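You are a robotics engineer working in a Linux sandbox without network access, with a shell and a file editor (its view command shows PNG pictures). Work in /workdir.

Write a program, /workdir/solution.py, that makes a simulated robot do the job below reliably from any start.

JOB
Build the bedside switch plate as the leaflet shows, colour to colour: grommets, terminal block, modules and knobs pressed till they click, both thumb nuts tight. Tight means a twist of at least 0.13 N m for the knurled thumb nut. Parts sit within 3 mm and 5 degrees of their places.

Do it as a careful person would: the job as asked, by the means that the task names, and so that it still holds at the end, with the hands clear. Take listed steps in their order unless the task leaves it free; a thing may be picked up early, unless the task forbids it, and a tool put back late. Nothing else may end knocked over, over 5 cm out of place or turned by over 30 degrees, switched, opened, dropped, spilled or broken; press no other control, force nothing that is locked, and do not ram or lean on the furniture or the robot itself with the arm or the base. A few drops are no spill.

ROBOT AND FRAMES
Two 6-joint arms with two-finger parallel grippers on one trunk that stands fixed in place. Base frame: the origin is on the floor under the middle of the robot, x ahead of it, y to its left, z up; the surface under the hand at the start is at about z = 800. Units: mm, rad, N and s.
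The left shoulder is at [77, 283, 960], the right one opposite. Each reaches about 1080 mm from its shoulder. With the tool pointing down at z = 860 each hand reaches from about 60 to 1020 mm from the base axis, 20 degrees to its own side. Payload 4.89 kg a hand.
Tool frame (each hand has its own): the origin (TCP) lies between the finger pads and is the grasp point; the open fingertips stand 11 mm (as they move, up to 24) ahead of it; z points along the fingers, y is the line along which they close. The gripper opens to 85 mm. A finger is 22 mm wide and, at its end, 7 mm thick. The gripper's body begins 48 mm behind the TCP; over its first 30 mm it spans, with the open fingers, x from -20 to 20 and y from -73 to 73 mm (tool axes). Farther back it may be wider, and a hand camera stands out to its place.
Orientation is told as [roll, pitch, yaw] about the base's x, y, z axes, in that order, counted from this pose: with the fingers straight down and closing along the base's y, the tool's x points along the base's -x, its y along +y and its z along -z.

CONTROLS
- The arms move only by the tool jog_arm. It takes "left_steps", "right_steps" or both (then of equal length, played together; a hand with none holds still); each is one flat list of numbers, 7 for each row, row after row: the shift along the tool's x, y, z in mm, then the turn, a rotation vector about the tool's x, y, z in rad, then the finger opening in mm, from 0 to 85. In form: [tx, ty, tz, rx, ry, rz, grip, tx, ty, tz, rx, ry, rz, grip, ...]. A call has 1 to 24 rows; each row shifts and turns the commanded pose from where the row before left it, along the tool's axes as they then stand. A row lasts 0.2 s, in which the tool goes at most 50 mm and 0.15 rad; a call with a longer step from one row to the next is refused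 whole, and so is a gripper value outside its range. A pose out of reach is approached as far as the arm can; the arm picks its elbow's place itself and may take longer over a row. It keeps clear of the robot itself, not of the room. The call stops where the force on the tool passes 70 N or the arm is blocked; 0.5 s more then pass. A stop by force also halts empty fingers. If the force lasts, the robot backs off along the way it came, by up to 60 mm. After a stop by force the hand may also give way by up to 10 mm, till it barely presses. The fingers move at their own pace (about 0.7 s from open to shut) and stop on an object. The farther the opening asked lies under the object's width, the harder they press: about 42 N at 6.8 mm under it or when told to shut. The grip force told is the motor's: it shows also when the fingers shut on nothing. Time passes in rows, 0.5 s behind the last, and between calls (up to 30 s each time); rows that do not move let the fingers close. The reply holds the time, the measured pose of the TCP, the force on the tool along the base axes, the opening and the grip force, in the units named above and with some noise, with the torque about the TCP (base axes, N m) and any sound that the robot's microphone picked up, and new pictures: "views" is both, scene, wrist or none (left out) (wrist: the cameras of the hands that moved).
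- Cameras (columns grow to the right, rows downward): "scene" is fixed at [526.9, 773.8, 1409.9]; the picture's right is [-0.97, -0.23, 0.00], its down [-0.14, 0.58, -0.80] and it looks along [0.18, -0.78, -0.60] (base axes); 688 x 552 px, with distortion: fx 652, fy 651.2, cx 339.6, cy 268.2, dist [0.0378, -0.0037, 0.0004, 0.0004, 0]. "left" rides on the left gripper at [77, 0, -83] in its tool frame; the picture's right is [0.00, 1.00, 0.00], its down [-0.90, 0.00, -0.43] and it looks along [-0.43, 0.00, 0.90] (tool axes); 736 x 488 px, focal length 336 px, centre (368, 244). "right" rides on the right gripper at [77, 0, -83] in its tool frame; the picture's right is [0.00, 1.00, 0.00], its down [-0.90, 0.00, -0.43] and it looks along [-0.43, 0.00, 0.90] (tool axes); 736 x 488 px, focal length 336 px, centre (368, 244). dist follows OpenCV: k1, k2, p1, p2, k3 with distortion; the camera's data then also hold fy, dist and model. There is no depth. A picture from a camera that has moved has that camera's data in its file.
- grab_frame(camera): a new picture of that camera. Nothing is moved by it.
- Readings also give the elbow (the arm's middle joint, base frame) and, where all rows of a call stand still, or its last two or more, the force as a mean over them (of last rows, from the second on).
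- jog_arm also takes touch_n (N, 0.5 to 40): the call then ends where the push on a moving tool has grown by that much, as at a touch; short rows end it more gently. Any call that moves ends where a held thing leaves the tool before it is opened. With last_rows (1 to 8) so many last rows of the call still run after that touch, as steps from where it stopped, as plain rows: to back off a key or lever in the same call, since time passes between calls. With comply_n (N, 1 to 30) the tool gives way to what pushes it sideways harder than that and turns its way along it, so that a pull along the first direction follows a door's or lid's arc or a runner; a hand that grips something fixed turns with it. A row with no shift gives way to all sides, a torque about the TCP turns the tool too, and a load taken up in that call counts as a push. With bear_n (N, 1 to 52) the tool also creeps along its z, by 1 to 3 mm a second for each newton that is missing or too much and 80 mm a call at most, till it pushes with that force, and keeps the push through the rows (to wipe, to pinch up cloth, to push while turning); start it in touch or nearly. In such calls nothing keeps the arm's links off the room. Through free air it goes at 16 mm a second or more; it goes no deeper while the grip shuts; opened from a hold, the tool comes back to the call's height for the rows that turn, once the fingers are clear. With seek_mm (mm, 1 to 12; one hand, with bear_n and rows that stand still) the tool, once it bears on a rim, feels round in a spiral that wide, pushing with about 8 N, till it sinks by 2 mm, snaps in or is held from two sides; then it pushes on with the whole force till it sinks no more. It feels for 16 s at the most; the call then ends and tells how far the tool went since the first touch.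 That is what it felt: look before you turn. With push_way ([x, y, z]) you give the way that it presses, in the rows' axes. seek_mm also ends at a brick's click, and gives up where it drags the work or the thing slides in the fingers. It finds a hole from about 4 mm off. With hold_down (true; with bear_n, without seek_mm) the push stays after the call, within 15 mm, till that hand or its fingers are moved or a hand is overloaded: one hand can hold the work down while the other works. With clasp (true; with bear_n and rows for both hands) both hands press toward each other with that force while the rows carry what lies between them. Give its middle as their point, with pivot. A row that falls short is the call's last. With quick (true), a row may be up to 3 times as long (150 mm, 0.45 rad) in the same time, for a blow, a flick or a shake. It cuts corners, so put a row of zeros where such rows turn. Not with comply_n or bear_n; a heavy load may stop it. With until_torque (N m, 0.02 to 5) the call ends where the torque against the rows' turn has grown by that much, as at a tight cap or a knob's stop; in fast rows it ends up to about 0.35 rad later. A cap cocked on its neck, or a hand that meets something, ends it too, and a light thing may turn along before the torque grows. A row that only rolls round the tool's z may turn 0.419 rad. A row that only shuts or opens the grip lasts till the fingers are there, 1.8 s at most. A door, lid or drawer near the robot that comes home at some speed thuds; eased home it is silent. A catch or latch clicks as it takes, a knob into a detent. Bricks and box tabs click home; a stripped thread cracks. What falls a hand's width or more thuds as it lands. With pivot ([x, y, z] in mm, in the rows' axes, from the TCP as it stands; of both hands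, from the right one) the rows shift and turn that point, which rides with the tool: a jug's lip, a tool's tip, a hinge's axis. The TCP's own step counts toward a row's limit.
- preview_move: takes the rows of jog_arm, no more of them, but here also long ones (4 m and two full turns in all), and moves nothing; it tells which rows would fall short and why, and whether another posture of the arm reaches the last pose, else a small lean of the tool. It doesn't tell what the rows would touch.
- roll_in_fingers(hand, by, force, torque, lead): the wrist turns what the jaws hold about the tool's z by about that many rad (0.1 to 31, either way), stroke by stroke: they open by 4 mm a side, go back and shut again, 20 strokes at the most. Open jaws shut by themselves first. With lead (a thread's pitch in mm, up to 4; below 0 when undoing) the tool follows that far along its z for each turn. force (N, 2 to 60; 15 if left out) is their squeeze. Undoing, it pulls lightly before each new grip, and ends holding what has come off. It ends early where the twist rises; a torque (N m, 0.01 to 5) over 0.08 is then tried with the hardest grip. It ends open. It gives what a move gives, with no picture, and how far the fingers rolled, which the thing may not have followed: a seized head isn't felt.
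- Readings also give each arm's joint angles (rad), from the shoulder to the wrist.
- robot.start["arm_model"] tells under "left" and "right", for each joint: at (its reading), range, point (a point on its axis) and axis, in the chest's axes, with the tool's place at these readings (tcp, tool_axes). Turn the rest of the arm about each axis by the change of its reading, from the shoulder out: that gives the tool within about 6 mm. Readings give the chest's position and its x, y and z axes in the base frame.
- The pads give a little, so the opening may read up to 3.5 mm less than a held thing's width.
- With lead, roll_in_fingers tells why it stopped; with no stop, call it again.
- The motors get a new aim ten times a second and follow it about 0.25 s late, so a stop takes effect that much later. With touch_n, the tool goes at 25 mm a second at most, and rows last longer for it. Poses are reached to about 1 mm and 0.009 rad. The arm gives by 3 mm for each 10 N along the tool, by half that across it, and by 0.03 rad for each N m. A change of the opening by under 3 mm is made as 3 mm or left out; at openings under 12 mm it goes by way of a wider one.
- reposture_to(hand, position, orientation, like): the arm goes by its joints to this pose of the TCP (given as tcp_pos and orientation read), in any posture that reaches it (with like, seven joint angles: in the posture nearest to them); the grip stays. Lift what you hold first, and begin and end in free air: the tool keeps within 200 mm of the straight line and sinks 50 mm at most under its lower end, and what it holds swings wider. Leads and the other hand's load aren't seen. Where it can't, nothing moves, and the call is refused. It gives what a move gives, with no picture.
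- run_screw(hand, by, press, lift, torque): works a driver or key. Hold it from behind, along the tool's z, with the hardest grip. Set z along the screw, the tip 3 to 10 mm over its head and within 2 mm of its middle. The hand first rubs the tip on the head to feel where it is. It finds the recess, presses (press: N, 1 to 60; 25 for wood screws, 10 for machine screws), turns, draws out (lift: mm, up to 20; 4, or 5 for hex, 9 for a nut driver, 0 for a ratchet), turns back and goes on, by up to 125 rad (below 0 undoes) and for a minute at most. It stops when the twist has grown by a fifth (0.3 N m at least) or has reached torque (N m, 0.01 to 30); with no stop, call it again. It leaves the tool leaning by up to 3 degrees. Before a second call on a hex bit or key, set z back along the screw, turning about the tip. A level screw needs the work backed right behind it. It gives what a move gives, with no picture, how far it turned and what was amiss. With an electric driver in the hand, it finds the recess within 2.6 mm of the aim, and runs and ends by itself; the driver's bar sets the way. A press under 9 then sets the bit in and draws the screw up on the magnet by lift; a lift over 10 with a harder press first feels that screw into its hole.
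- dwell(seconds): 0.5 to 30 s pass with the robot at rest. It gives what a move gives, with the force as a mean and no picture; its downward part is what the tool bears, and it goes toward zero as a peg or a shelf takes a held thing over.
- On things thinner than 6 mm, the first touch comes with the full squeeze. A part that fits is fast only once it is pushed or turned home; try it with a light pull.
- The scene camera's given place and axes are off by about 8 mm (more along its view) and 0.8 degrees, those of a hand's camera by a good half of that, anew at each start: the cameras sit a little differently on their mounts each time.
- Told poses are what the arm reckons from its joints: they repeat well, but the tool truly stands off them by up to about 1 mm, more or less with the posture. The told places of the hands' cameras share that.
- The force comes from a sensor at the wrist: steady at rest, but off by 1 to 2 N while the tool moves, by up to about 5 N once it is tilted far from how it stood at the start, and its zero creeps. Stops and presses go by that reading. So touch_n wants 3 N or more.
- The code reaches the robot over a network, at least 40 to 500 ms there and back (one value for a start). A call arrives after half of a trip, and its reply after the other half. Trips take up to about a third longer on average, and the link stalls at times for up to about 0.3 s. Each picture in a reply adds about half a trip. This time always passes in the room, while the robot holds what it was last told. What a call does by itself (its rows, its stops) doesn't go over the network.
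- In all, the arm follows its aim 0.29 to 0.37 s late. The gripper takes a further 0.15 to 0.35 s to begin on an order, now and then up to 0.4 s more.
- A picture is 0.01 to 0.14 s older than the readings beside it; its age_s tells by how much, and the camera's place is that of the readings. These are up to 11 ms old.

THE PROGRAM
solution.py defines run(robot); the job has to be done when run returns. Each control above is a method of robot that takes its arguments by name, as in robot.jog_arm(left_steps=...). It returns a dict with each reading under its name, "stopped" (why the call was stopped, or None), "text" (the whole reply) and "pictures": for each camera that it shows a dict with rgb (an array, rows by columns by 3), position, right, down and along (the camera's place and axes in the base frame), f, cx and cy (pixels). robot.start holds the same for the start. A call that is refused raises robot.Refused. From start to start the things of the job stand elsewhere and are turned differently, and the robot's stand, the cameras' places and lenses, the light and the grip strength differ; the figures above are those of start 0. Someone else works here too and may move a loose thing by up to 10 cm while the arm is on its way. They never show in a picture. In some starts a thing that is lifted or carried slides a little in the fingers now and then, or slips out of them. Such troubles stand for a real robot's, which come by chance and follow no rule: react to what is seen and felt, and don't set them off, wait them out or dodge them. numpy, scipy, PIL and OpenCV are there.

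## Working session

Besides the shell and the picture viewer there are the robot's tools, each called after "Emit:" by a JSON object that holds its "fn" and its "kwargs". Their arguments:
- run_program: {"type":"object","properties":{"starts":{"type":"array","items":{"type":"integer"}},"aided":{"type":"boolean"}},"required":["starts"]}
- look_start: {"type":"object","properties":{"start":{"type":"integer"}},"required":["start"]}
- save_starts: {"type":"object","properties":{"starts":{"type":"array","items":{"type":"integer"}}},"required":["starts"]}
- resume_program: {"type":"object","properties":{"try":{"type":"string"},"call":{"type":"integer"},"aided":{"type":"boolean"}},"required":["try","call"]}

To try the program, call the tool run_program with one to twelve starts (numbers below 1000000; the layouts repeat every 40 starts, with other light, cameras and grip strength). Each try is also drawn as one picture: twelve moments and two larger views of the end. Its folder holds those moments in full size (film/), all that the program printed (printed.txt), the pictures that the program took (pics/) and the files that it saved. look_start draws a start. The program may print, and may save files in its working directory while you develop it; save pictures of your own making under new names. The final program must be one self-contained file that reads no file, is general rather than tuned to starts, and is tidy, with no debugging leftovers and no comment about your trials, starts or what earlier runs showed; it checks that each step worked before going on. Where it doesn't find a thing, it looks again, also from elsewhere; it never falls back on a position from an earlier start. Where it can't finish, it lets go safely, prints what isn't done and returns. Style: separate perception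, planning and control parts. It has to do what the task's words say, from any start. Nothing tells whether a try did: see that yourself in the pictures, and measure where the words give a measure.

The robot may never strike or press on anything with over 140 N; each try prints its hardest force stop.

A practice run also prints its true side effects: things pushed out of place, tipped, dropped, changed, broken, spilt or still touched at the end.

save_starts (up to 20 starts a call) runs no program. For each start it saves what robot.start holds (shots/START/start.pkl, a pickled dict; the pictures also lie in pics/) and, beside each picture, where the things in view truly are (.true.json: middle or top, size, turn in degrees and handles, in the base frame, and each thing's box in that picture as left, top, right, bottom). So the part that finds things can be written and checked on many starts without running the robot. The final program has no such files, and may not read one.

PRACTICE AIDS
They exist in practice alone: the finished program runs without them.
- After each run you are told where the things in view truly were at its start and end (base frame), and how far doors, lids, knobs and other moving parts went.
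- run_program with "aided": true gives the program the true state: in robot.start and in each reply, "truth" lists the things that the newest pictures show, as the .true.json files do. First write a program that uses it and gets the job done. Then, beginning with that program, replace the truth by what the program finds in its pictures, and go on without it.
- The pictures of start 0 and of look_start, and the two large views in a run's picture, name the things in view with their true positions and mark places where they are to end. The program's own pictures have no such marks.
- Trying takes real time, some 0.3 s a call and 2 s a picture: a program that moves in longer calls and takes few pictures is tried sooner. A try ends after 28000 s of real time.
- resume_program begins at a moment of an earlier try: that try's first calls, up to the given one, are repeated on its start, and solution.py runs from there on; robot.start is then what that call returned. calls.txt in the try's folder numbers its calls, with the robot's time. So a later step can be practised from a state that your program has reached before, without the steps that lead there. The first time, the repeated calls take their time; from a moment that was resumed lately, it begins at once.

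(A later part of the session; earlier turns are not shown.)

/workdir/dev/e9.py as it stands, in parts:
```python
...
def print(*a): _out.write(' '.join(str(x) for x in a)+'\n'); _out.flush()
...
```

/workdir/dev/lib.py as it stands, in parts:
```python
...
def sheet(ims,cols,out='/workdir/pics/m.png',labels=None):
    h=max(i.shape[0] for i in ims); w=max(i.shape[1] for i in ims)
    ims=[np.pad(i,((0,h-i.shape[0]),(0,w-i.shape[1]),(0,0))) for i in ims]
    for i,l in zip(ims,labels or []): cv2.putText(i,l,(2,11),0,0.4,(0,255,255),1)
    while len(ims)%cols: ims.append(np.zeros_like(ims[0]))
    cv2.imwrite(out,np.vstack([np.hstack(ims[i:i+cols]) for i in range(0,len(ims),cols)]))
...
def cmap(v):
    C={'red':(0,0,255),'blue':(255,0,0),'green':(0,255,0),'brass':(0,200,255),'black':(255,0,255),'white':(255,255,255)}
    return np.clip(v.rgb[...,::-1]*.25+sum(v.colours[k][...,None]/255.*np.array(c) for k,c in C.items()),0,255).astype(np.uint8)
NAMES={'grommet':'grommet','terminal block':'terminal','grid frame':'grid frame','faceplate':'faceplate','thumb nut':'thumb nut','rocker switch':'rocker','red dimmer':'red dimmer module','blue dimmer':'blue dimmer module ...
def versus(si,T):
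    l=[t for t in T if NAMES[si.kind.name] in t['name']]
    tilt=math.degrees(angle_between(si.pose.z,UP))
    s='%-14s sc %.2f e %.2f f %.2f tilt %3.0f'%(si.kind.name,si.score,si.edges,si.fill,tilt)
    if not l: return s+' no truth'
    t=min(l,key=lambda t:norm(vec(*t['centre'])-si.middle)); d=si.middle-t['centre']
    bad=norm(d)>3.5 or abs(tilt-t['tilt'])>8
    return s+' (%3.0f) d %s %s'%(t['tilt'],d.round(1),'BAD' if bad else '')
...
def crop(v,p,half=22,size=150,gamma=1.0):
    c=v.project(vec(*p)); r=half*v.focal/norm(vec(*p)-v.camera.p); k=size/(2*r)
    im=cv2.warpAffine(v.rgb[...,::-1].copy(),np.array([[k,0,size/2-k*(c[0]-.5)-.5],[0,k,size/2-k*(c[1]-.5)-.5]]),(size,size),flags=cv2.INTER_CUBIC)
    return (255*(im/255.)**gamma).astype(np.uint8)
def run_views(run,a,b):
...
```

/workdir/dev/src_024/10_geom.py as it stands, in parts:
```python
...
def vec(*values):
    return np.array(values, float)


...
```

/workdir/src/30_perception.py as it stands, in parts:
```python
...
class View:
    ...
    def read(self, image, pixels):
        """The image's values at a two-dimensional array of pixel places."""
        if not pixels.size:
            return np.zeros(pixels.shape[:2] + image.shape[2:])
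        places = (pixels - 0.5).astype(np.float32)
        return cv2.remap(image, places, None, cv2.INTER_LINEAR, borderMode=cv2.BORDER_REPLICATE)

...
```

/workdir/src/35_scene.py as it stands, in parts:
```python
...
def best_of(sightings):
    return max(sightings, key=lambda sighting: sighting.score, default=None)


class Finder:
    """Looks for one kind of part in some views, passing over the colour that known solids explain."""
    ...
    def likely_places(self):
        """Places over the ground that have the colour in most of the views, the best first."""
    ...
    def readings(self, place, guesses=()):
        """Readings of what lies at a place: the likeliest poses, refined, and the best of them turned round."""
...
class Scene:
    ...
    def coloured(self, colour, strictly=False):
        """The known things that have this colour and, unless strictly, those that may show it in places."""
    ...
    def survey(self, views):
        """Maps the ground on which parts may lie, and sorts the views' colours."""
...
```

Emit:
{"fn": "run_program", "kwargs": {"starts": [42,43,62,45,47,52,55,71], "aided": true}}

```text
start 42: the program ran to its end; ended at 445 s after 165 calls; force stops 0; side effects: none; picture: runs/030_start42/film.png
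truly, at the start (base frame, mm): grey grid frame middle [680.0, 265.0, 816.0], turned -90.0 degrees; brass faceplate middle [775.0, 265.0, 824.0], turned -90.0 degrees; rubber cable grommet middle [610.0, 195.0, 820.0], turned -90.0 degrees; rubber cable grommet middle [610.0, 245.0, 820.0], turned -90.0 degrees; earth terminal block middle [628.0, 307.0, 819.0], turned -113.0 degrees; rocker switch module middle [702.0, -330.0, 820.0], turned -101.0 degrees; red dimmer module middle [837.0, -91.0, 824.0], turned 178.0 degrees; blue dimmer module middle [584.0, -85.0, 824.0], turned 140.0 degrees; charger module middle [732.0, -114.0, 824.0], turned -13.0 degrees; knurled thumb nut middle [794.0, -302.0, 819.0], turned 150.0 degrees; red dimmer knob middle [678.0, -228.0, 820.0], turned -84.0 degrees; knurled thumb nut middle [594.0, -298.0, 819.0], turned -59.0 degrees; blue dimmer knob middle [637.0, -173.0, 820.0], turned 29.0 degrees; mounted steel back box middle [700.0, 40.0, 851.0], turned -90.0 degrees; switch kit board middle [710.0, 40.0, 810.0], turned -90.0 degrees; drill driver chuck middle [787.0, 460.0, 1007.0], turned to -0.0 degrees (shut 0.0, open 360.0)
truly, at the end (base frame, mm): grey grid frame middle [700.0, 40.0, 862.0], turned -90.0 degrees; brass faceplate middle [775.0, 265.0, 824.0], turned -90.0 degrees; rubber cable grommet middle [610.0, 195.0, 820.0], turned -90.0 degrees; rubber cable grommet middle [610.0, 245.0, 820.0], turned -90.0 degrees; earth terminal block middle [628.0, 307.0, 819.0], turned -113.0 degrees; rocker switch module middle [702.0, -330.0, 820.0], turned -101.0 degrees; red dimmer module middle [837.0, -91.0, 824.0], turned 178.0 degrees; blue dimmer module middle [584.0, -85.0, 824.0], turned 140.0 degrees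; charger module middle [732.0, -114.0, 824.0], turned -13.0 degrees; knurled thumb nut middle [794.0, -302.0, 819.0], turned 150.0 degrees; red dimmer knob middle [678.0, -228.0, 820.0], turned -84.0 degrees; knurled thumb nut middle [594.0, -298.0, 819.0], turned -59.0 degrees; blue dimmer knob middle [637.0, -173.0, 820.0], turned 29.0 degrees; glue gun switch middle [700.0, -570.0, 949.0], turned to -8.0 degrees (shut -8.0, open 8.0); glue gun trigger middle [691.0, -555.0, 885.0], slid to -0.0 (shut 0.0, open 12.0); socket tester middle [650.0, -743.0, 940.0], turned 180.0 degrees
truly, parts that move: drill driver chuck turns from 0 (shut) to 360 (open) degrees: -0 at the start, -0 to -0 on the way, -0 at the end; glue gun switch turns from -8 (shut) to 8 (open) degrees: -8 at the start, -8 to -8 on the way, -8 at the end; drill driver direction switch slides from 0 (shut) to 8 (open) mm: 0 at the start, 0 to 0 on the way, 0 at the end; drill driver trigger slides from 0 (shut) to 8 (open) mm: -0 at the start, -0 to -0 on the way, -0 at the end; drill driver battery release button slides from 0 (shut) to 4 (open) mm: -0 at the start, -0 to -0 on the way, -0 at the end; arbor press ram slides from 0 (shut) to 40 (open) mm: -0 at the start, -0 to -0 on the way, -0 at the end; fluted dowel slides from 0 (shut) to 25 (open) mm: 0 at the start, 0 to 0 on the way, 0 at the end; laser level switch turns from -8 (shut) to 8 (open) degrees: -8 at the start, -8 to -8 on the way, -8 at the end
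frame True
t 445 calls 166 0:injected; 0:injected; 0:injected

start 43: the program ran to its end; ended at 294 s after 119 calls; force stops 0; side effects: none; picture: runs/030_start43/film.png
truly, at the start (base frame, mm): grey grid frame middle [730.0, 215.0, 816.0], turned -90.0 degrees; brass faceplate middle [828.0, 240.0, 824.0], turned 92.0 degrees; rubber cable grommet middle [656.0, 197.0, 820.0], turned -103.0 degrees; rubber cable grommet middle [668.0, 80.0, 820.0], turned -29.0 degrees; earth terminal block middle [660.0, 255.0, 819.0], turned -90.0 degrees; rocker switch module middle [872.0, -266.0, 824.0], turned -80.0 degrees; red dimmer module middle [849.0, 57.0, 824.0], turned -118.0 degrees; blue dimmer module middle [832.0, -320.0, 824.0], turned -100.0 degrees; charger module middle [852.0, -171.0, 824.0], turned 57.0 degrees; knurled thumb nut middle [754.0, -260.0, 819.0], turned 83.0 degrees; red dimmer knob middle [680.0, -235.0, 820.0], turned -110.0 degrees; knurled thumb nut middle [647.0, -312.0, 819.0], turned -107.0 degrees; blue dimmer knob middle [585.0, -245.0, 808.0], turned -23.0 degrees; drill driver chuck middle [837.0, 410.0, 1007.0], turned to -0.0 degrees (shut 0.0, open 360.0); mounted steel back box middle [750.0, -10.0, 851.0], turned -90.0 degrees; switch kit board middle [760.0, -10.0, 810.0], turned -90.0 degrees
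truly, at the end (base frame, mm): grey grid frame middle [750.0, -10.0, 862.0], turned -90.0 degrees; brass faceplate middle [828.0, 240.0, 824.0], turned 92.0 degrees; rubber cable grommet middle [656.0, 197.0, 820.0], turned -103.0 degrees; rubber cable grommet middle [668.0, 80.0, 820.0], turned -29.0 degrees; earth terminal block middle [660.0, 255.0, 819.0], turned -90.0 degrees; rocker switch module middle [872.0, -266.0, 824.0], turned -80.0 degrees; red dimmer module middle [849.0, 57.0, 824.0], turned -118.0 degrees; blue dimmer module middle [832.0, -320.0, 824.0], turned -100.0 degrees; charger module middle [852.0, -171.0, 824.0], turned 57.0 degrees; knurled thumb nut middle [754.0, -260.0, 819.0], turned 83.0 degrees; red dimmer knob middle [680.0, -235.0, 820.0], turned -110.0 degrees; knurled thumb nut middle [647.0, -312.0, 819.0], turned -107.0 degrees; blue dimmer knob middle [585.0, -245.0, 808.0], turned -23.0 degrees; glue gun switch middle [750.0, -620.0, 949.0], turned to -8.0 degrees (shut -8.0, open 8.0)
truly, parts that move: drill driver chuck turns from 0 (shut) to 360 (open) degrees: -0 at the start, -0 to -0 on the way, -0 at the end; drill driver trigger slides from 0 (shut) to 8 (open) mm: -0 at the start, -0 to -0 on the way, -0 at the end; glue gun switch turns from -8 (shut) to 8 (open) degrees: -8 at the start, -8 to -8 on the way, -8 at the end; drill driver direction switch slides from 0 (shut) to 8 (open) mm: 0 at the start, 0 to 0 on the way, 0 at the end; drill driver battery release button slides from 0 (shut) to 4 (open) mm: -0 at the start, -0 to -0 on the way, -0 at the end; arbor press ram slides from 0 (shut) to 40 (open) mm: -0 at the start, -0 to -0 on the way, -0 at the end; fluted dowel slides from 0 (shut) to 25 (open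) mm: 0 at the start, 0 to 0 on the way, 0 at the end
frame True
t 294 calls 120 0:injected; 0:injected

start 62: the program ran to its end; ended at 915 s after 367 calls; force stops 0; side effects: none; picture: runs/030_start62/film.png
truly, at the start (base frame, mm): grey grid frame middle [830.0, 265.0, 816.0], turned -90.0 degrees; brass faceplate middle [925.0, 265.0, 824.0], turned -90.0 degrees; rubber cable grommet middle [760.0, 195.0, 820.0], turned -90.0 degrees; rubber cable grommet middle [758.0, 145.0, 820.0], turned 25.0 degrees; earth terminal block middle [761.0, 277.0, 819.0], turned -148.0 degrees; rocker switch module middle [766.0, -71.0, 824.0], turned 166.0 degrees; red dimmer module middle [864.0, -122.0, 824.0], turned -148.0 degrees; blue dimmer module middle [963.0, -186.0, 824.0], turned 151.0 degrees; charger module middle [971.0, 85.0, 824.0], turned -170.0 degrees; knurled thumb nut middle [760.0, -125.0, 819.0], turned -90.0 degrees; red dimmer knob middle [810.0, -289.0, 820.0], turned -94.0 degrees; knurled thumb nut middle [762.0, -203.0, 819.0], turned 32.0 degrees; blue dimmer knob middle [689.0, -267.0, 808.0], turned 175.0 degrees
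truly, at the end (base frame, mm): grey grid frame middle [785.0, 86.0, 828.0], turned -90.0 degrees; brass faceplate middle [925.0, 265.0, 824.0], turned -90.0 degrees; rubber cable grommet middle [760.0, 195.0, 820.0], turned -90.0 degrees; rubber cable grommet middle [755.0, 145.0, 820.0], turned 25.0 degrees; earth terminal block middle [761.0, 277.0, 819.0], turned -148.0 degrees; rocker switch module middle [766.0, -71.0, 824.0], turned 166.0 degrees; red dimmer module middle [864.0, -122.0, 824.0], turned -148.0 degrees; blue dimmer module middle [963.0, -186.0, 824.0], turned 151.0 degrees; charger module middle [971.0, 85.0, 824.0], turned -170.0 degrees; knurled thumb nut middle [760.0, -125.0, 819.0], turned -90.0 degrees; red dimmer knob middle [810.0, -289.0, 820.0], turned -94.0 degrees; knurled thumb nut middle [762.0, -203.0, 819.0], turned 32.0 degrees; blue dimmer knob middle [689.0, -267.0, 808.0], turned 175.0 degrees
truly, parts that move: drill driver chuck turns from 0 (shut) to 360 (open) degrees: -0 at the start, -0 to -0 on the way, -0 at the end; drill driver battery release button slides from 0 (shut) to 4 (open) mm: -0 at the start, -0 to -0 on the way, -0 at the end; arbor press ram slides from 0 (shut) to 40 (open) mm: -0 at the start, -0 to -0 on the way, -0 at the end; fluted dowel slides from 0 (shut) to 25 (open) mm: 0 at the start, 0 to 0 on the way, 0 at the end; glue gun switch turns from -8 (shut) to 8 (open) degrees: -8 at the start, -8 to -8 on the way, -8 at the end; glue gun trigger slides from 0 (shut) to 12 (open) mm: -0 at the start, -0 to -0 on the way, -0 at the end; laser level switch turns from -8 (shut) to 8 (open) degrees: -8 at the start, -8 to -8 on the way, -8 at the end; drill driver trigger slides from 0 (shut) to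 8 (open) mm: -0 at the start, -0 to -0 on the way, -0 at the end
frame False
t 915 calls 368 0:injected; 0:injected

start 45: the program ran to its end; ended at 390 s after 164 calls; force stops 0; side effects: none; picture: runs/030_start45/film.png
truly, at the start (base frame, mm): grey grid frame middle [730.0, 215.0, 816.0], turned -90.0 degrees; brass faceplate middle [823.0, 197.0, 824.0], turned 67.0 degrees; rubber cable grommet middle [666.0, -38.0, 820.0], turned 164.0 degrees; rubber cable grommet middle [655.0, 143.0, 820.0], turned 97.0 degrees; earth terminal block middle [660.0, 255.0, 819.0], turned -90.0 degrees; rocker switch module middle [813.0, -382.0, 819.0], turned -103.0 degrees; red dimmer module middle [851.0, -7.0, 824.0], turned 76.0 degrees; blue dimmer module middle [877.0, -223.0, 824.0], turned -158.0 degrees; charger module middle [871.0, -72.0, 824.0], turned -138.0 degrees; knurled thumb nut middle [807.0, -307.0, 819.0], turned -15.0 degrees; red dimmer knob middle [588.0, -289.0, 808.0], turned -133.0 degrees; knurled thumb nut middle [713.0, -304.0, 819.0], turned -125.0 degrees; blue dimmer knob middle [706.0, -356.0, 820.0], turned 36.0 degrees; drill driver chuck middle [837.0, 410.0, 1007.0], turned to -0.0 degrees (shut 0.0, open 360.0); drill driver trigger middle [932.0, 410.0, 959.0], slid to -0.0 (shut 0.0, open 8.0); mounted steel back box middle [750.0, -10.0, 851.0], turned -90.0 degrees
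truly, at the end (base frame, mm): grey grid frame middle [750.0, -9.0, 862.0], turned -90.0 degrees; brass faceplate middle [823.0, 197.0, 824.0], turned 67.0 degrees; rubber cable grommet middle [666.0, -38.0, 820.0], turned 164.0 degrees; rubber cable grommet middle [655.0, 143.0, 820.0], turned 97.0 degrees; earth terminal block middle [660.0, 255.0, 819.0], turned -90.0 degrees; rocker switch module middle [813.0, -382.0, 819.0], turned -103.0 degrees; red dimmer module middle [851.0, -7.0, 824.0], turned 76.0 degrees; blue dimmer module middle [877.0, -223.0, 824.0], turned -158.0 degrees; charger module middle [871.0, -72.0, 824.0], turned -138.0 degrees; knurled thumb nut middle [807.0, -307.0, 819.0], turned -15.0 degrees; red dimmer knob middle [588.0, -289.0, 808.0], turned -133.0 degrees; knurled thumb nut middle [713.0, -304.0, 819.0], turned -125.0 degrees; blue dimmer knob middle [706.0, -356.0, 820.0], turned 36.0 degrees; glue gun switch middle [750.0, -620.0, 949.0], turned to -8.0 degrees (shut -8.0, open 8.0)
truly, parts that move: drill driver chuck turns from 0 (shut) to 360 (open) degrees: -0 at the start, -0 to -0 on the way, -0 at the end; drill driver trigger slides from 0 (shut) to 8 (open) mm: -0 at the start, -0 to -0 on the way, -0 at the end; glue gun switch turns from -8 (shut) to 8 (open) degrees: -8 at the start, -8 to -8 on the way, -8 at the end; drill driver direction switch slides from 0 (shut) to 8 (open) mm: 0 at the start, 0 to 0 on the way, 0 at the end; drill driver battery release button slides from 0 (shut) to 4 (open) mm: -0 at the start, -0 to -0 on the way, -0 at the end; arbor press ram slides from 0 (shut) to 40 (open) mm: -0 at the start, -0 to -0 on the way, -0 at the end; fluted dowel slides from 0 (shut) to 25 (open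) mm: 0 at the start, 0 to 0 on the way, 0 at the end
frame True
t 390 calls 165 0:injected; 0:injected; 0:injected

start 47: the program ran to its end; ended at 398 s after 166 calls; force stops 0; side effects: none; picture: runs/030_start47/film.png
truly, at the start (base frame, mm): grey grid frame middle [787.0, 186.0, 816.0], turned 99.0 degrees; brass faceplate middle [875.0, 215.0, 824.0], turned -90.0 degrees; rubber cable grommet middle [723.0, -77.0, 820.0], turned 95.0 degrees; rubber cable grommet middle [701.0, 135.0, 820.0], turned 177.0 degrees; earth terminal block middle [710.0, 255.0, 819.0], turned -90.0 degrees; rocker switch module middle [824.0, -367.0, 824.0], turned -164.0 degrees; red dimmer module middle [922.0, -147.0, 824.0], turned 42.0 degrees; blue dimmer module middle [936.0, -281.0, 824.0], turned 157.0 degrees; charger module middle [901.0, -9.0, 824.0], turned 94.0 degrees; knurled thumb nut middle [903.0, -230.0, 819.0], turned 93.0 degrees; red dimmer knob middle [718.0, -339.0, 820.0], turned 21.0 degrees; knurled thumb nut middle [745.0, -217.0, 819.0], turned 154.0 degrees; blue dimmer knob middle [671.0, -203.0, 820.0], turned -30.0 degrees; drill driver chuck middle [887.0, 410.0, 1007.0], turned to -0.0 degrees (shut 0.0, open 360.0); glue gun switch middle [800.0, -620.0, 949.0], turned to -8.0 degrees (shut -8.0, open 8.0); arbor press ram middle [1025.0, -330.0, 990.0], slid to -0.0 (shut 0.0, open 40.0)
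truly, at the end (base frame, mm): grey grid frame middle [800.0, -10.0, 862.0], turned -90.0 degrees; brass faceplate middle [875.0, 215.0, 824.0], turned -90.0 degrees; rubber cable grommet middle [723.0, -77.0, 820.0], turned 95.0 degrees; rubber cable grommet middle [701.0, 135.0, 820.0], turned 177.0 degrees; earth terminal block middle [710.0, 255.0, 819.0], turned -90.0 degrees; rocker switch module middle [824.0, -367.0, 824.0], turned -164.0 degrees; red dimmer module middle [922.0, -147.0, 824.0], turned 42.0 degrees; blue dimmer module middle [936.0, -281.0, 824.0], turned 157.0 degrees; charger module middle [901.0, -9.0, 824.0], turned 94.0 degrees; knurled thumb nut middle [903.0, -230.0, 819.0], turned 93.0 degrees; red dimmer knob middle [718.0, -339.0, 820.0], turned 21.0 degrees; knurled thumb nut middle [745.0, -217.0, 819.0], turned 154.0 degrees; blue dimmer knob middle [671.0, -203.0, 820.0], turned -30.0 degrees
truly, parts that move: drill driver chuck turns from 0 (shut) to 360 (open) degrees: -0 at the start, -0 to -0 on the way, -0 at the end; glue gun switch turns from -8 (shut) to 8 (open) degrees: -8 at the start, -8 to -8 on the way, -8 at the end; arbor press ram slides from 0 (shut) to 40 (open) mm: -0 at the start, -0 to -0 on the way, -0 at the end; drill driver trigger slides from 0 (shut) to 8 (open) mm: -0 at the start, -0 to -0 on the way, -0 at the end; drill driver direction switch slides from 0 (shut) to 8 (open) mm: 0 at the start, 0 to 0 on the way, 0 at the end; fluted dowel slides from 0 (shut) to 25 (open) mm: 0 at the start, 0 to 0 on the way, 0 at the end; glue gun trigger slides from 0 (shut) to 12 (open) mm: -0 at the start, -0 to -0 on the way, -0 at the end; drill driver battery release button slides from 0 (shut) to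 4 (open) mm: -0 at the start, -0 to -0 on the way, -0 at the end
frame True
t 398 calls 167 0:injected; 0:injected; 0:injected

start 52: the program ran to its end; ended at 273 s after 115 calls; force stops 0; side effects: none; picture: runs/030_start52/film.png
truly, at the start (base frame, mm): grey grid frame middle [780.0, 315.0, 816.0], turned -90.0 degrees; brass faceplate middle [875.0, 315.0, 824.0], turned -90.0 degrees; rubber cable grommet middle [714.0, 178.0, 820.0], turned 129.0 degrees; rubber cable grommet middle [702.0, 81.0, 820.0], turned 178.0 degrees; earth terminal block middle [710.0, 355.0, 819.0], turned -90.0 degrees; rocker switch module middle [880.0, -263.0, 824.0], turned -9.0 degrees; red dimmer module middle [899.0, 37.0, 824.0], turned 15.0 degrees; blue dimmer module middle [831.0, -158.0, 824.0], turned 32.0 degrees; charger module middle [829.0, -67.0, 824.0], turned -109.0 degrees; knurled thumb nut middle [748.0, -72.0, 819.0], turned 119.0 degrees; red dimmer knob middle [656.0, -184.0, 808.0], turned -67.0 degrees; knurled thumb nut middle [688.0, -230.0, 819.0], turned 44.0 degrees; blue dimmer knob middle [714.0, -139.0, 820.0], turned 68.0 degrees; drill driver chuck middle [887.0, 510.0, 1007.0], turned to -0.0 degrees (shut 0.0, open 360.0); mounted steel back box middle [800.0, 90.0, 851.0], turned -90.0 degrees; drill driver trigger middle [982.0, 510.0, 959.0], slid to -0.0 (shut 0.0, open 8.0)
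truly, at the end (base frame, mm): grey grid frame middle [800.0, 90.0, 862.0], turned -90.0 degrees; brass faceplate middle [875.0, 315.0, 824.0], turned -90.0 degrees; rubber cable grommet middle [714.0, 178.0, 820.0], turned 129.0 degrees; rubber cable grommet middle [702.0, 81.0, 820.0], turned 178.0 degrees; earth terminal block middle [710.0, 355.0, 819.0], turned -90.0 degrees; rocker switch module middle [880.0, -263.0, 824.0], turned -9.0 degrees; red dimmer module middle [899.0, 37.0, 824.0], turned 15.0 degrees; blue dimmer module middle [831.0, -158.0, 824.0], turned 32.0 degrees; charger module middle [829.0, -67.0, 824.0], turned -109.0 degrees; knurled thumb nut middle [748.0, -72.0, 819.0], turned 119.0 degrees; red dimmer knob middle [656.0, -184.0, 808.0], turned -67.0 degrees; knurled thumb nut middle [688.0, -230.0, 819.0], turned 44.0 degrees; blue dimmer knob middle [714.0, -139.0, 820.0], turned 68.0 degrees
truly, parts that move: drill driver chuck turns from 0 (shut) to 360 (open) degrees: -0 at the start, -0 to -0 on the way, -0 at the end; drill driver trigger slides from 0 (shut) to 8 (open) mm: -0 at the start, -0 to -0 on the way, -0 at the end; drill driver battery release button slides from 0 (shut) to 4 (open) mm: -0 at the start, -0 to -0 on the way, -0 at the end; arbor press ram slides from 0 (shut) to 40 (open) mm: -0 at the start, -0 to -0 on the way, -0 at the end; fluted dowel slides from 0 (shut) to 25 (open) mm: 0 at the start, 0 to 0 on the way, 0 at the end; glue gun trigger slides from 0 (shut) to 12 (open) mm: -0 at the start, -0 to -0 on the way, -0 at the end
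frame True
t 273 calls 116 0:injected; 0:injected

start 55: the program ran to its end; ended at 354 s after 163 calls; force stops 0; side effects: none; picture: runs/030_start55/film.png
truly, at the start (base frame, mm): grey grid frame middle [880.0, 315.0, 816.0], turned -90.0 degrees; brass faceplate middle [1013.0, 120.0, 824.0], turned 96.0 degrees; rubber cable grommet middle [810.0, 245.0, 820.0], turned -90.0 degrees; rubber cable grommet middle [810.0, 295.0, 820.0], turned -90.0 degrees; earth terminal block middle [810.0, 355.0, 819.0], turned -90.0 degrees; rocker switch module middle [1021.0, -241.0, 824.0], turned 120.0 degrees; red dimmer module middle [865.0, -43.0, 824.0], turned -71.0 degrees; blue dimmer module middle [955.0, -258.0, 824.0], turned 128.0 degrees; charger module middle [1013.0, -67.0, 824.0], turned 19.0 degrees; knurled thumb nut middle [802.0, 6.0, 819.0], turned 3.0 degrees; red dimmer knob middle [728.0, -99.0, 808.0], turned 2.0 degrees; knurled thumb nut middle [755.0, -175.0, 807.0], turned 58.0 degrees; blue dimmer knob middle [864.0, -285.0, 811.0], turned -156.0 degrees; drill driver chuck middle [987.0, 510.0, 1007.0], turned to -0.0 degrees (shut 0.0, open 360.0); mounted steel back box middle [900.0, 90.0, 851.0], turned -90.0 degrees
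truly, at the end (base frame, mm): grey grid frame middle [901.0, 91.0, 862.0], turned -90.0 degrees; brass faceplate middle [1013.0, 120.0, 824.0], turned 96.0 degrees; rubber cable grommet middle [810.0, 245.0, 820.0], turned -90.0 degrees; rubber cable grommet middle [810.0, 295.0, 820.0], turned -90.0 degrees; earth terminal block middle [810.0, 355.0, 819.0], turned -90.0 degrees; rocker switch module middle [1021.0, -241.0, 824.0], turned 120.0 degrees; red dimmer module middle [865.0, -43.0, 824.0], turned -71.0 degrees; blue dimmer module middle [955.0, -258.0, 824.0], turned 128.0 degrees; charger module middle [1013.0, -67.0, 824.0], turned 19.0 degrees; knurled thumb nut middle [802.0, 6.0, 819.0], turned 3.0 degrees; red dimmer knob middle [728.0, -99.0, 808.0], turned 2.0 degrees; knurled thumb nut middle [755.0, -175.0, 807.0], turned 58.0 degrees; blue dimmer knob middle [864.0, -285.0, 811.0], turned -156.0 degrees
truly, parts that move: drill driver chuck turns from 0 (shut) to 360 (open) degrees: -0 at the start, -0 to -0 on the way, -0 at the end; drill driver trigger slides from 0 (shut) to 8 (open) mm: -0 at the start, -0 to -0 on the way, -0 at the end; drill driver battery release button slides from 0 (shut) to 4 (open) mm: -0 at the start, -0 to -0 on the way, -0 at the end; arbor press ram slides from 0 (shut) to 40 (open) mm: -0 at the start, -0 to -0 on the way, -0 at the end; fluted dowel slides from 0 (shut) to 25 (open) mm: 0 at the start, 0 to 0 on the way, 0 at the end
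frame True
t 354 calls 164 0:the part slipped from the fingers; 0:injected; 0:injected

start 71: the program ran to its end; ended at 793 s after 278 calls; force stops 0; side effects: none; picture: runs/030_start71/film.png
truly, at the start (base frame, mm): grey grid frame middle [960.0, -40.0, 816.0], turned -92.0 degrees; brass faceplate middle [906.0, 185.0, 824.0], turned 38.0 degrees; rubber cable grommet middle [799.0, 81.0, 820.0], turned 124.0 degrees; rubber cable grommet middle [799.0, 149.0, 820.0], turned 136.0 degrees; earth terminal block middle [759.0, 31.0, 819.0], turned 11.0 degrees; rocker switch module middle [758.0, -180.0, 824.0], turned -49.0 degrees; red dimmer module middle [951.0, -203.0, 824.0], turned 72.0 degrees; blue dimmer module middle [919.0, -277.0, 824.0], turned 179.0 degrees; charger module middle [894.0, -207.0, 824.0], turned -59.0 degrees; knurled thumb nut middle [870.0, -396.0, 819.0], turned -54.0 degrees; red dimmer knob middle [759.0, -357.0, 820.0], turned -85.0 degrees; knurled thumb nut middle [672.0, -294.0, 807.0], turned -34.0 degrees; blue dimmer knob middle [697.0, -328.0, 811.0], turned 98.0 degrees
truly, at the end (base frame, mm): grey grid frame middle [851.0, -60.0, 862.0], turned -90.0 degrees; brass faceplate middle [906.0, 185.0, 824.0], turned 38.0 degrees; rubber cable grommet middle [799.0, 81.0, 820.0], turned 124.0 degrees; rubber cable grommet middle [799.0, 149.0, 820.0], turned 136.0 degrees; earth terminal block middle [759.0, 31.0, 819.0], turned 11.0 degrees; rocker switch module middle [758.0, -180.0, 824.0], turned -49.0 degrees; red dimmer module middle [951.0, -203.0, 824.0], turned 72.0 degrees; blue dimmer module middle [919.0, -277.0, 824.0], turned 179.0 degrees; charger module middle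 [894.0, -207.0, 824.0], turned -59.0 degrees; knurled thumb nut middle [870.0, -396.0, 819.0], turned -54.0 degrees; red dimmer knob middle [759.0, -357.0, 820.0], turned -85.0 degrees; knurled thumb nut middle [672.0, -294.0, 807.0], turned -34.0 degrees; blue dimmer knob middle [697.0, -328.0, 811.0], turned 98.0 degrees
truly, parts that move: drill driver chuck turns from 0 (shut) to 360 (open) degrees: -0 at the start, -0 to -0 on the way, -0 at the end; drill driver battery release button slides from 0 (shut) to 4 (open) mm: -0 at the start, -0 to -0 on the way, -0 at the end; arbor press ram slides from 0 (shut) to 40 (open) mm: -0 at the start, -0 to -0 on the way, -0 at the end; fluted dowel slides from 0 (shut) to 25 (open) mm: 0 at the start, 0 to 0 on the way, 0 at the end; glue gun switch turns from -8 (shut) to 8 (open) degrees: -8 at the start, -8 to -8 on the way, -8 at the end; glue gun trigger slides from 0 (shut) to 12 (open) mm: -0 at the start, -0 to -0 on the way, -0 at the end
frame True
t 793 calls 279 0:injected; 0:injected; 0:injected
```

```bash
cd /workdir; f(){ grep -v "^ *[0-9.]* #[0-9]* *\. " runs/$1/out.txt | grep -v "track =>\|update =>\|LET_GO\|inspect =>" | cut -c1-160; }; f 030_start62 | sed -n '/INJECTED/,$p' | head -60; echo; f 030_start71 | sed -n '/INJECTED/,$p' | grep -v "INSPECT\|LINE_UP\|line_up\|grip P\|ENTER"| head -70
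```

```text
 199.1 #76      INJECTED DROP
 199.1 #76    TROUBLE in insert : injected
 199.1 #76    RECOVER
 202.9 #79    LOCATE grid frame [ 0.  0. 25.] 0.66
 215.5 #85          missing ['grommet']
 215.5 #85      plan => Carry(left grid frame lean 11 w 46/62 -> [850.  40. 859.] lean 0 final grip [ 0.  28.1 21.7]) (0.2s)
 215.5 #85      INSPECT grid frame     [799. 174. 829.] sc 1.31 e 0.85 f 0.71 tilt  11 ( 11) d [1.3 0.  0.5] 
 234.8 #89            grid frame     [799. 174. 829.] sc 1.30 e 0.85 f 0.70 tilt  11 ( 11) d [1.4 0.2 0.4] 
 234.8 #89            missing ['grommet']
 234.8 #89    locate => grid frame     [799. 174. 829.] sc 1.30 e 0.85 f 0.70 tilt  11 ( 11) d [1.4 0.2 0.4]  
 234.8 #89    plan => Carry(left grid frame lean 11 w 46/62 -> [850.  40. 859.] lean 0 final grip [ 0.  28.1 21.7]) (0.2s)
 234.8 #89    PICK_UP Carry(left grid frame lean 11 w 46/62 -> [850.  40. 859.] lean 0 final grip [ 0.  28.1 21.7])
 249.0 #96    INSERT Carry(left grid frame lean 11 w 46/62 -> [850.  40. 859.] lean 0 final grip [ 0.  28.3 21.2])
 254.9 #99      INJECTED DROP
 254.9 #99    TROUBLE in insert : injected
 254.9 #99    RECOVER
 259.0 #102   LOCATE grid frame [ 0.  0. 25.] 0.66
 272.4 #108         missing ['grid frame']
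 299.7 #114         blue dimmer    [ 967. -187.  825.] sc 0.98 e 0.51 f 0.88 tilt  90 ( 90) d [ 4.4 -0.6  0.5] BAD
 299.7 #114         thumb nut      [ 764. -206.  819.] sc 1.05 e 0.65 f 0.62 tilt   0 (  0) d [ 2.2 -3.1 -0.4] BAD
 299.7 #114         missing ['grid frame']
 299.7 #114     SWEEP left (-70, 80)
 330.0 #126     sweep => [6 views] 
 330.0 #126         faceplate      [926. 265. 825.] sc 1.21 e 0.76 f 0.76 tilt   0 (  0) d [1.3 0.5 0.6] 
 330.0 #126         red dimmer     [ 866. -122.  826.] sc 0.98 e 0.56 f 0.85 tilt  89 ( 90) d [2.3 0.5 1.6] 
 330.0 #126         rocker switch  [768. -72. 825.] sc 0.92 e 0.58 f 0.69 tilt  90 ( 90) d [ 1.8 -0.6  1. ] 
 330.0 #126         charger        [973.  86. 825.] sc 0.86 e 0.50 f 0.80 tilt  90 ( 90) d [1.6 0.9 0.8] 
 330.0 #126         terminal block [762. 277. 820.] sc 1.09 e 0.72 f 0.53 tilt   0 (  0) d [ 1.1 -0.3  1.2] 
 330.0 #126         grommet        [761. 195. 821.] sc 1.13 e 0.63 f 0.86 tilt   0 (  0) d [ 1.3 -0.1  0.9] 
 330.0 #126         thumb nut      [ 764. -205.  819.] sc 1.11 e 0.67 f 0.71 tilt   0 (  0) d [ 2.2 -2.4  0.3] 
 330.0 #126         thumb nut      [ 763. -125.  821.] sc 1.07 e 0.66 f 0.72 tilt   1 (  0) d [ 3.  -0.3  2.4] BAD
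 330.0 #126         grommet        [756. 145. 821.] sc 1.07 e 0.59 f 0.86 tilt   0 (  0) d [ 1.3 -0.3  0.9] 
 330.0 #126         missing ['grid frame']
 330.0 #126     SWEEP right (-70, 80)
 357.8 #139     sweep => [6 views] 
 357.8 #139         red dimmer     [ 863. -122.  823.] sc 0.98 e 0.52 f 0.85 tilt  90 ( 90) d [-0.6  0.1 -0.7] 
 357.8 #139         rocker switch  [765. -71. 823.] sc 0.97 e 0.57 f 0.83 tilt  90 ( 90) d [-0.6 -0.  -0.8] 
 357.8 #139         charger        [971.  85. 824.] sc 0.95 e 0.56 f 0.85 tilt  90 ( 90) d [ 0.1 -0.3 -0.1] 
 357.8 #139         red knob       [ 810. -289.  820.] sc 1.29 e 0.78 f 0.84 tilt   0 (  0) d [-0.3 -0.3 -0.3] 
 357.8 #139         blue knob      [ 689. -267.  807.] sc 1.25 e 0.80 f 0.67 tilt 180 (180) d [-0.4  0.1 -1.1] 
 357.8 #139         thumb nut      [ 762. -203.  819.] sc 1.03 e 0.59 f 0.70 tilt   0 (  0) d [-0.2 -0.1 -0.3] 
 357.8 #139         thumb nut      [ 760. -125.  819.] sc 1.07 e 0.63 f 0.69 tilt   0 (  0) d [-0.1 -0.3  0.2] 
 357.8 #139         blue dimmer    [ 963. -186.  823.] sc 1.02 e 0.54 f 0.87 tilt  90 ( 90) d [-0.  -0.3 -0.6] 
 357.8 #139         missing ['grid frame']
 392.2 #150         missing ['grid frame']
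 392.2 #150     SWEEP right (-290, -170)
 419.9 #162     sweep => [6 views] 
 419.9 #162         red dimmer     [ 864. -122.  824.] sc 1.08 e 0.61 f 0.87 tilt  90 ( 90) d [-0.4 -0.2 -0.2] 
 419.9 #162         rocker switch  [766. -71. 824.] sc 0.94 e 0.64 f 0.66 tilt  90 ( 90) d [-0.4 -0.2  0.2] 
 419.9 #162         red knob       [ 810. -289.  820.] sc 1.26 e 0.76 f 0.83 tilt   0 (  0) d [ 0.3 -0.2  0.2] 
 419.9 #162         blue knob      [ 689. -267.  807.] sc 1.25 e 0.76 f 0.72 tilt 180 (180) d [-0.3 -0.  -0.7] 
 419.9 #162         thumb nut      [ 762. -203.  819.] sc 1.17 e 0.70 f 0.77 tilt   0 (  0) d [-0.1 -0.3  0.4] 
 419.9 #162         thumb nut      [ 760. -125.  819.] sc 1.19 e 0.71 f 0.78 tilt   0 (  0) d [ 0.2 -0.5  0. ] 
 419.9 #162         missing ['grid frame']
 419.9 #162     SWEEP left (-290, -170)
 442.1 #175     sweep => [6 views] 
 442.1 #175         terminal block [762. 278. 821.] sc 1.17 e 0.63 f 0.69 tilt   0 (  0) d [0.9 0.8 1.9] 
 442.1 #175         grommet        [761. 196. 821.] sc 1.16 e 0.66 f 0.82 tilt   0 (  0) d [1.2 1.  1.3] 
 442.1 #175         grommet        [756. 146. 821.] sc 1.08 e 0.59 f 0.87 tilt   0 (  0) d [1.1 0.8 1.2] 
 442.1 #175         missing ['grid frame']

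 195.7 #74      INJECTED DROP
 195.7 #74    TROUBLE in insert : injected
 195.7 #74    RECOVER
 199.7 #77    LOCATE grid frame [ 0.  0. 25.] 0.66
 211.7 #83      plan => None (0.4s)
 232.5 #87            grid frame     [916. -51. 827.] sc 1.12 e 0.77 f 0.58 tilt  31 ( 31) d [-0.7  0.3  0.4] 
 232.5 #87    locate => grid frame     [916. -51. 827.] sc 1.12 e 0.77 f 0.58 tilt  31 ( 31) d [-0.7  0.3  0.4]  
 232.5 #87    plan => None (0.3s)
 232.5 #87    SLIDE grid frame     [916. -51. 827.] sc 1.12 e 0.77 f 0.58 tilt  31 ( 31) d [-0.7  0.3  0.4] 
 250.8 #94    LOCATE grid frame [ 0.  0. 25.] 0.66
 250.8 #94      plan => None (0.3s)
 257.2 #98            missing ['grid frame']
 275.1 #105         missing ['grid frame']
 301.7 #112     plan => None (0.3s)
 324.9 #116           grid frame     [924. -50. 825.] sc 1.11 e 0.76 f 0.57 tilt  24 ( 25) d [-1.   0.9 -0. ] 
 324.9 #116   locate => grid frame     [924. -50. 825.] sc 1.11 e 0.76 f 0.57 tilt  24 ( 25) d [-1.   0.9 -0. ]  
 324.9 #116   plan => None (0.3s)
 324.9 #116   SLIDE grid frame     [924. -50. 825.] sc 1.11 e 0.76 f 0.57 tilt  24 ( 25) d [-1.   0.9 -0. ] 
 345.6 #126   LOCATE grid frame [ 0.  0. 25.] 0.66
 345.6 #126     plan => None (0.3s)
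 352.4 #130           grid frame     [927. -84. 822.] sc 0.64 e 0.50 f 0.36 tilt   4 (  3) d [-0.7 -5.9  1.6] BAD
 369.9 #137     plan => Carry(right grid frame lean 8 w 7/23 -> [849. -60. 858.] lean 8 final grip [-2.3  0.  26. ]) (0.1s)
 391.5 #141           grid frame     [927. -77. 820.] sc 1.24 e 0.84 f 0.54 tilt   3 (  3) d [-0.6  0.7  0.4] 
 391.5 #141   locate => grid frame     [927. -77. 820.] sc 1.24 e 0.84 f 0.54 tilt   3 (  3) d [-0.6  0.7  0.4]  
 391.5 #141   plan => Carry(right grid frame lean 8 w 7/23 -> [849. -60. 858.] lean 7 final grip [-2.7  0.  25.9]) (0.1s)
 391.5 #141   PICK_UP Carry(right grid frame lean 8 w 7/23 -> [849. -60. 858.] lean 7 final grip [-2.7  0.  25.9])
 404.0 #148   INSERT Carry(right grid frame lean 8 w 7/23 -> [849. -60. 858.] lean 7 final grip [-2.7  0.  25.9])
 409.8 #151     INJECTED DROP
 409.8 #151   TROUBLE in insert : injected
 409.8 #151   RECOVER
 413.9 #154   SECURE grid frame [ 0.  0. 25.]
 413.9 #154     SEE_SEATED grid frame [ 0.  0. 25.]
 420.4 #158   secure => False 
 420.4 #158   LOCATE grid frame [ 0.  0. 25.] 0.66
 436.0 #164         missing ['grid frame']
 468.6 #171     plan => None (4.4s)
 496.9 #175           grid frame     [889. -71. 850.] sc 1.03 e 0.76 f 0.64 tilt  50 ( 50) d [-1.  -0.1  0. ] 
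 496.9 #175   locate => grid frame     [889. -71. 850.] sc 1.03 e 0.76 f 0.64 tilt  50 ( 50) d [-1.  -0.1  0. ]  
 496.9 #175   plan => None (4.2s)
 496.9 #175   SLIDE grid frame     [889. -71. 850.] sc 1.03 e 0.76 f 0.64 tilt  50 ( 50) d [-1.  -0.1  0. ] 
 521.5 #182   LOCATE grid frame [ 0.  0. 25.] 0.66
 521.5 #182     plan => None (4.1s)
 530.9 #186           grid frame     [933. -71. 820.] sc 1.23 e 0.78 f 0.68 tilt   3 (  3) d [-0.5  0.4  0.2] 
 542.4 #190           grid frame     [932. -71. 821.] sc 1.21 e 0.81 f 0.56 tilt   4 (  3) d [-0.6  0.2  0.8] 
 542.4 #190   locate => grid frame     [932. -71. 821.] sc 1.21 e 0.81 f 0.56 tilt   4 (  3) d [-0.6  0.2  0.8]  
 542.4 #190   plan => Carry(right grid frame lean 8 w 7/23 -> [849. -60. 858.] lean 7 final grip [ -2.6 -28.   25.9]) (0.1s)
 542.4 #190   PICK_UP Carry(right grid frame lean 8 w 7/23 -> [849. -60. 858.] lean 7 final grip [ -2.6 -28.   25.9])
 556.5 #197   INSERT Carry(right grid frame lean 8 w 7/23 -> [849. -60. 858.] lean 7 final grip [ -2.5 -28.   25.9])
 561.9 #200     INJECTED DROP
 561.9 #200   TROUBLE in insert : injected
 561.9 #200   RECOVER
 565.7 #203   LOCATE grid frame [ 0.  0. 25.] 0.66
 585.2 #210     plan => None (0.3s)
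 611.3 #214           grid frame     [921. -70. 826.] sc 1.10 e 0.78 f 0.49 tilt  27 ( 27) d [-0.8  0.4  0.1] 
 611.3 #214   locate => grid frame     [921. -70. 826.] sc 1.10 e 0.78 f 0.49 tilt  27 ( 27) d [-0.8  0.4  0.1]  
 611.3 #214   plan => None (0.3s)
 611.3 #214   SLIDE grid frame     [921. -70. 826.] sc 1.10 e 0.78 f 0.49 tilt  27 ( 27) d [-0.8  0.4  0.1] 
 632.4 #224   LOCATE grid frame [ 0.  0. 25.] 0.66
 632.4 #224     plan => None (0.3s)
 638.9 #228           missing ['grid frame']
 660.2 #235         grid frame     [405. 222. 833.] sc 0.75 e 0.61 f 0.42 tilt  26 (  3) d [-524.7  292.9   12.7] BAD
 660.2 #235     plan => Carry(left grid frame lean 22 w 46/62 -> [849. -60. 858.] lean 7 final grip [ 0.  28.8 22.7]) (0.3s)
 684.7 #240           missing ['grid frame']
 706.2 #247     plan => Carry(right grid frame lean 8 w 7/23 -> [849. -60. 859.] lean 8 final grip [ -2.6 -28.   25.9]) (0.1s)
 740.8 #252           grid frame     [929. -71. 820.] sc 1.26 e 0.86 f 0.56 tilt   3 (  3) d [-0.8  0.5  0.5] 
 740.8 #252   locate => grid frame     [929. -71. 820.] sc 1.26 e 0.86 f 0.56 tilt   3 (  3) d [-0.8  0.5  0.5]  
 740.8 #252   plan => Carry(right grid frame lean 8 w 7/23 -> [849. -60. 858.] lean 7 final grip [ -2.8 -28.   25.9]) (0.1s)
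 740.8 #252   PICK_UP Carry(right grid frame lean 8 w 7/23 -> [849. -60. 858.] lean 7 final grip [ -2.8 -28.   25.9])
 758.5 #260   INSERT Carry(right grid frame lean 8 w 7/23 -> [849. -60. 858.] lean 7 final grip [ -2.6 -28.   25.5])
 771.7 #268     enter => True 
```

```bash
cd /workdir; export OMP_NUM_THREADS=1; cat > dev/t30.py <<'EOF'
exec(open('/workdir/dev/lib.py').read())
ims=[]
for run,a,b,kind in eval(sys.argv[1]):
    sc,V=run_views(run,a,b)
    sc.loose=[s for s in sc.loose if s.kind is not kind]
    T=[t for v in V for t in v.truth or [] if 'tilt' in t]
    t=[t for t in T if NAMES[kind.name] in t['name']][0]
    sc.survey(V)
    f=Finder(sc,kind,V,sc.coloured(kind.colour))
    P=f.likely_places()[:5]
    R=[s for p in P for s in f.readings(p)]
    R.sort(key=lambda s:-s.score)
    print(run,a,'places',(P-t['centre']).round().tolist())
    for s in R[:2]: print(versus(s,T))
    s=best_of(f.readings(vec(*t['centre']))); print('at truth',s and versus(s,T))
    for v in (V+V)[:3]:
        ims.append(crop(v,t['centre'],110,300))
        rgb=v.rgb; v.rgb=cmap(v)[...,::-1]; ims.append(crop(v,t['centre'],110,300)); v.rgb=rgb
sheet(ims,6)
EOF
python3 dev/t30.py "[('030_start62',103,108,FRAME),('030_start62',109,114,FRAME),('030_start71',95,98,FRAME),('030_start71',99,105,FRAME),('030_start71',229,235,FRAME)]"
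```

```text
030_start62 103 places [[220.0, 219.0, -21.0]]
grid frame     sc 0.48 e 0.21 f 0.91 tilt  32 ( 34) d [194.  255.8  -7.2] BAD
grid frame     sc 0.47 e 0.21 f 0.89 tilt  32 ( 34) d [193.1 255.5  -6.6] BAD
at truth None
030_start62 109 places [[221.0, 258.0, -21.0], [-37.0, 288.0, -9.0]]
grid frame     sc 0.18 e 0.15 f 0.71 tilt  51 ( 34) d [190.9 234.2   5. ] BAD
grid frame     sc 0.15 e 0.12 f 0.45 tilt   0 ( 34) d [191.5 240.3 -12.3] BAD
at truth None
030_start71 95 places [[59.0, -32.0, -5.0], [79.0, -173.0, -17.0]]
grid frame     sc 0.23 e 0.16 f 0.49 tilt  91 ( 25) d [ 12.3 -54.5 -12.3] BAD
grid frame     sc 0.22 e 0.13 f 0.62 tilt  90 ( 25) d [ 132.3 -189.3   -2.1] BAD
at truth grid frame     sc 1.11 e 0.77 f 0.56 tilt  25 ( 25) d [-0.9  1.   0.3] 
030_start71 99 places [[17.0, 46.0, -5.0], [8.0, -56.0, -5.0]]
at truth grid frame     sc 1.05 e 0.73 f 0.50 tilt  24 ( 25) d [-1.1  0.9  0.1] 
030_start71 229 places [[3.0, -54.0, 0.0], [3.0, 54.0, 0.0], [-480.0, 331.0, -12.0]]
grid frame     sc 0.75 e 0.61 f 0.42 tilt  26 (  3) d [-524.7  292.9   12.7] BAD
grid frame     sc 0.71 e 0.58 f 0.41 tilt 154 (  3) d [-525.   292.3   14.6] BAD
at truth grid frame     sc 1.24 e 0.80 f 0.54 tilt   3 (  3) d [-1.1  0.8  0.1] 
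```

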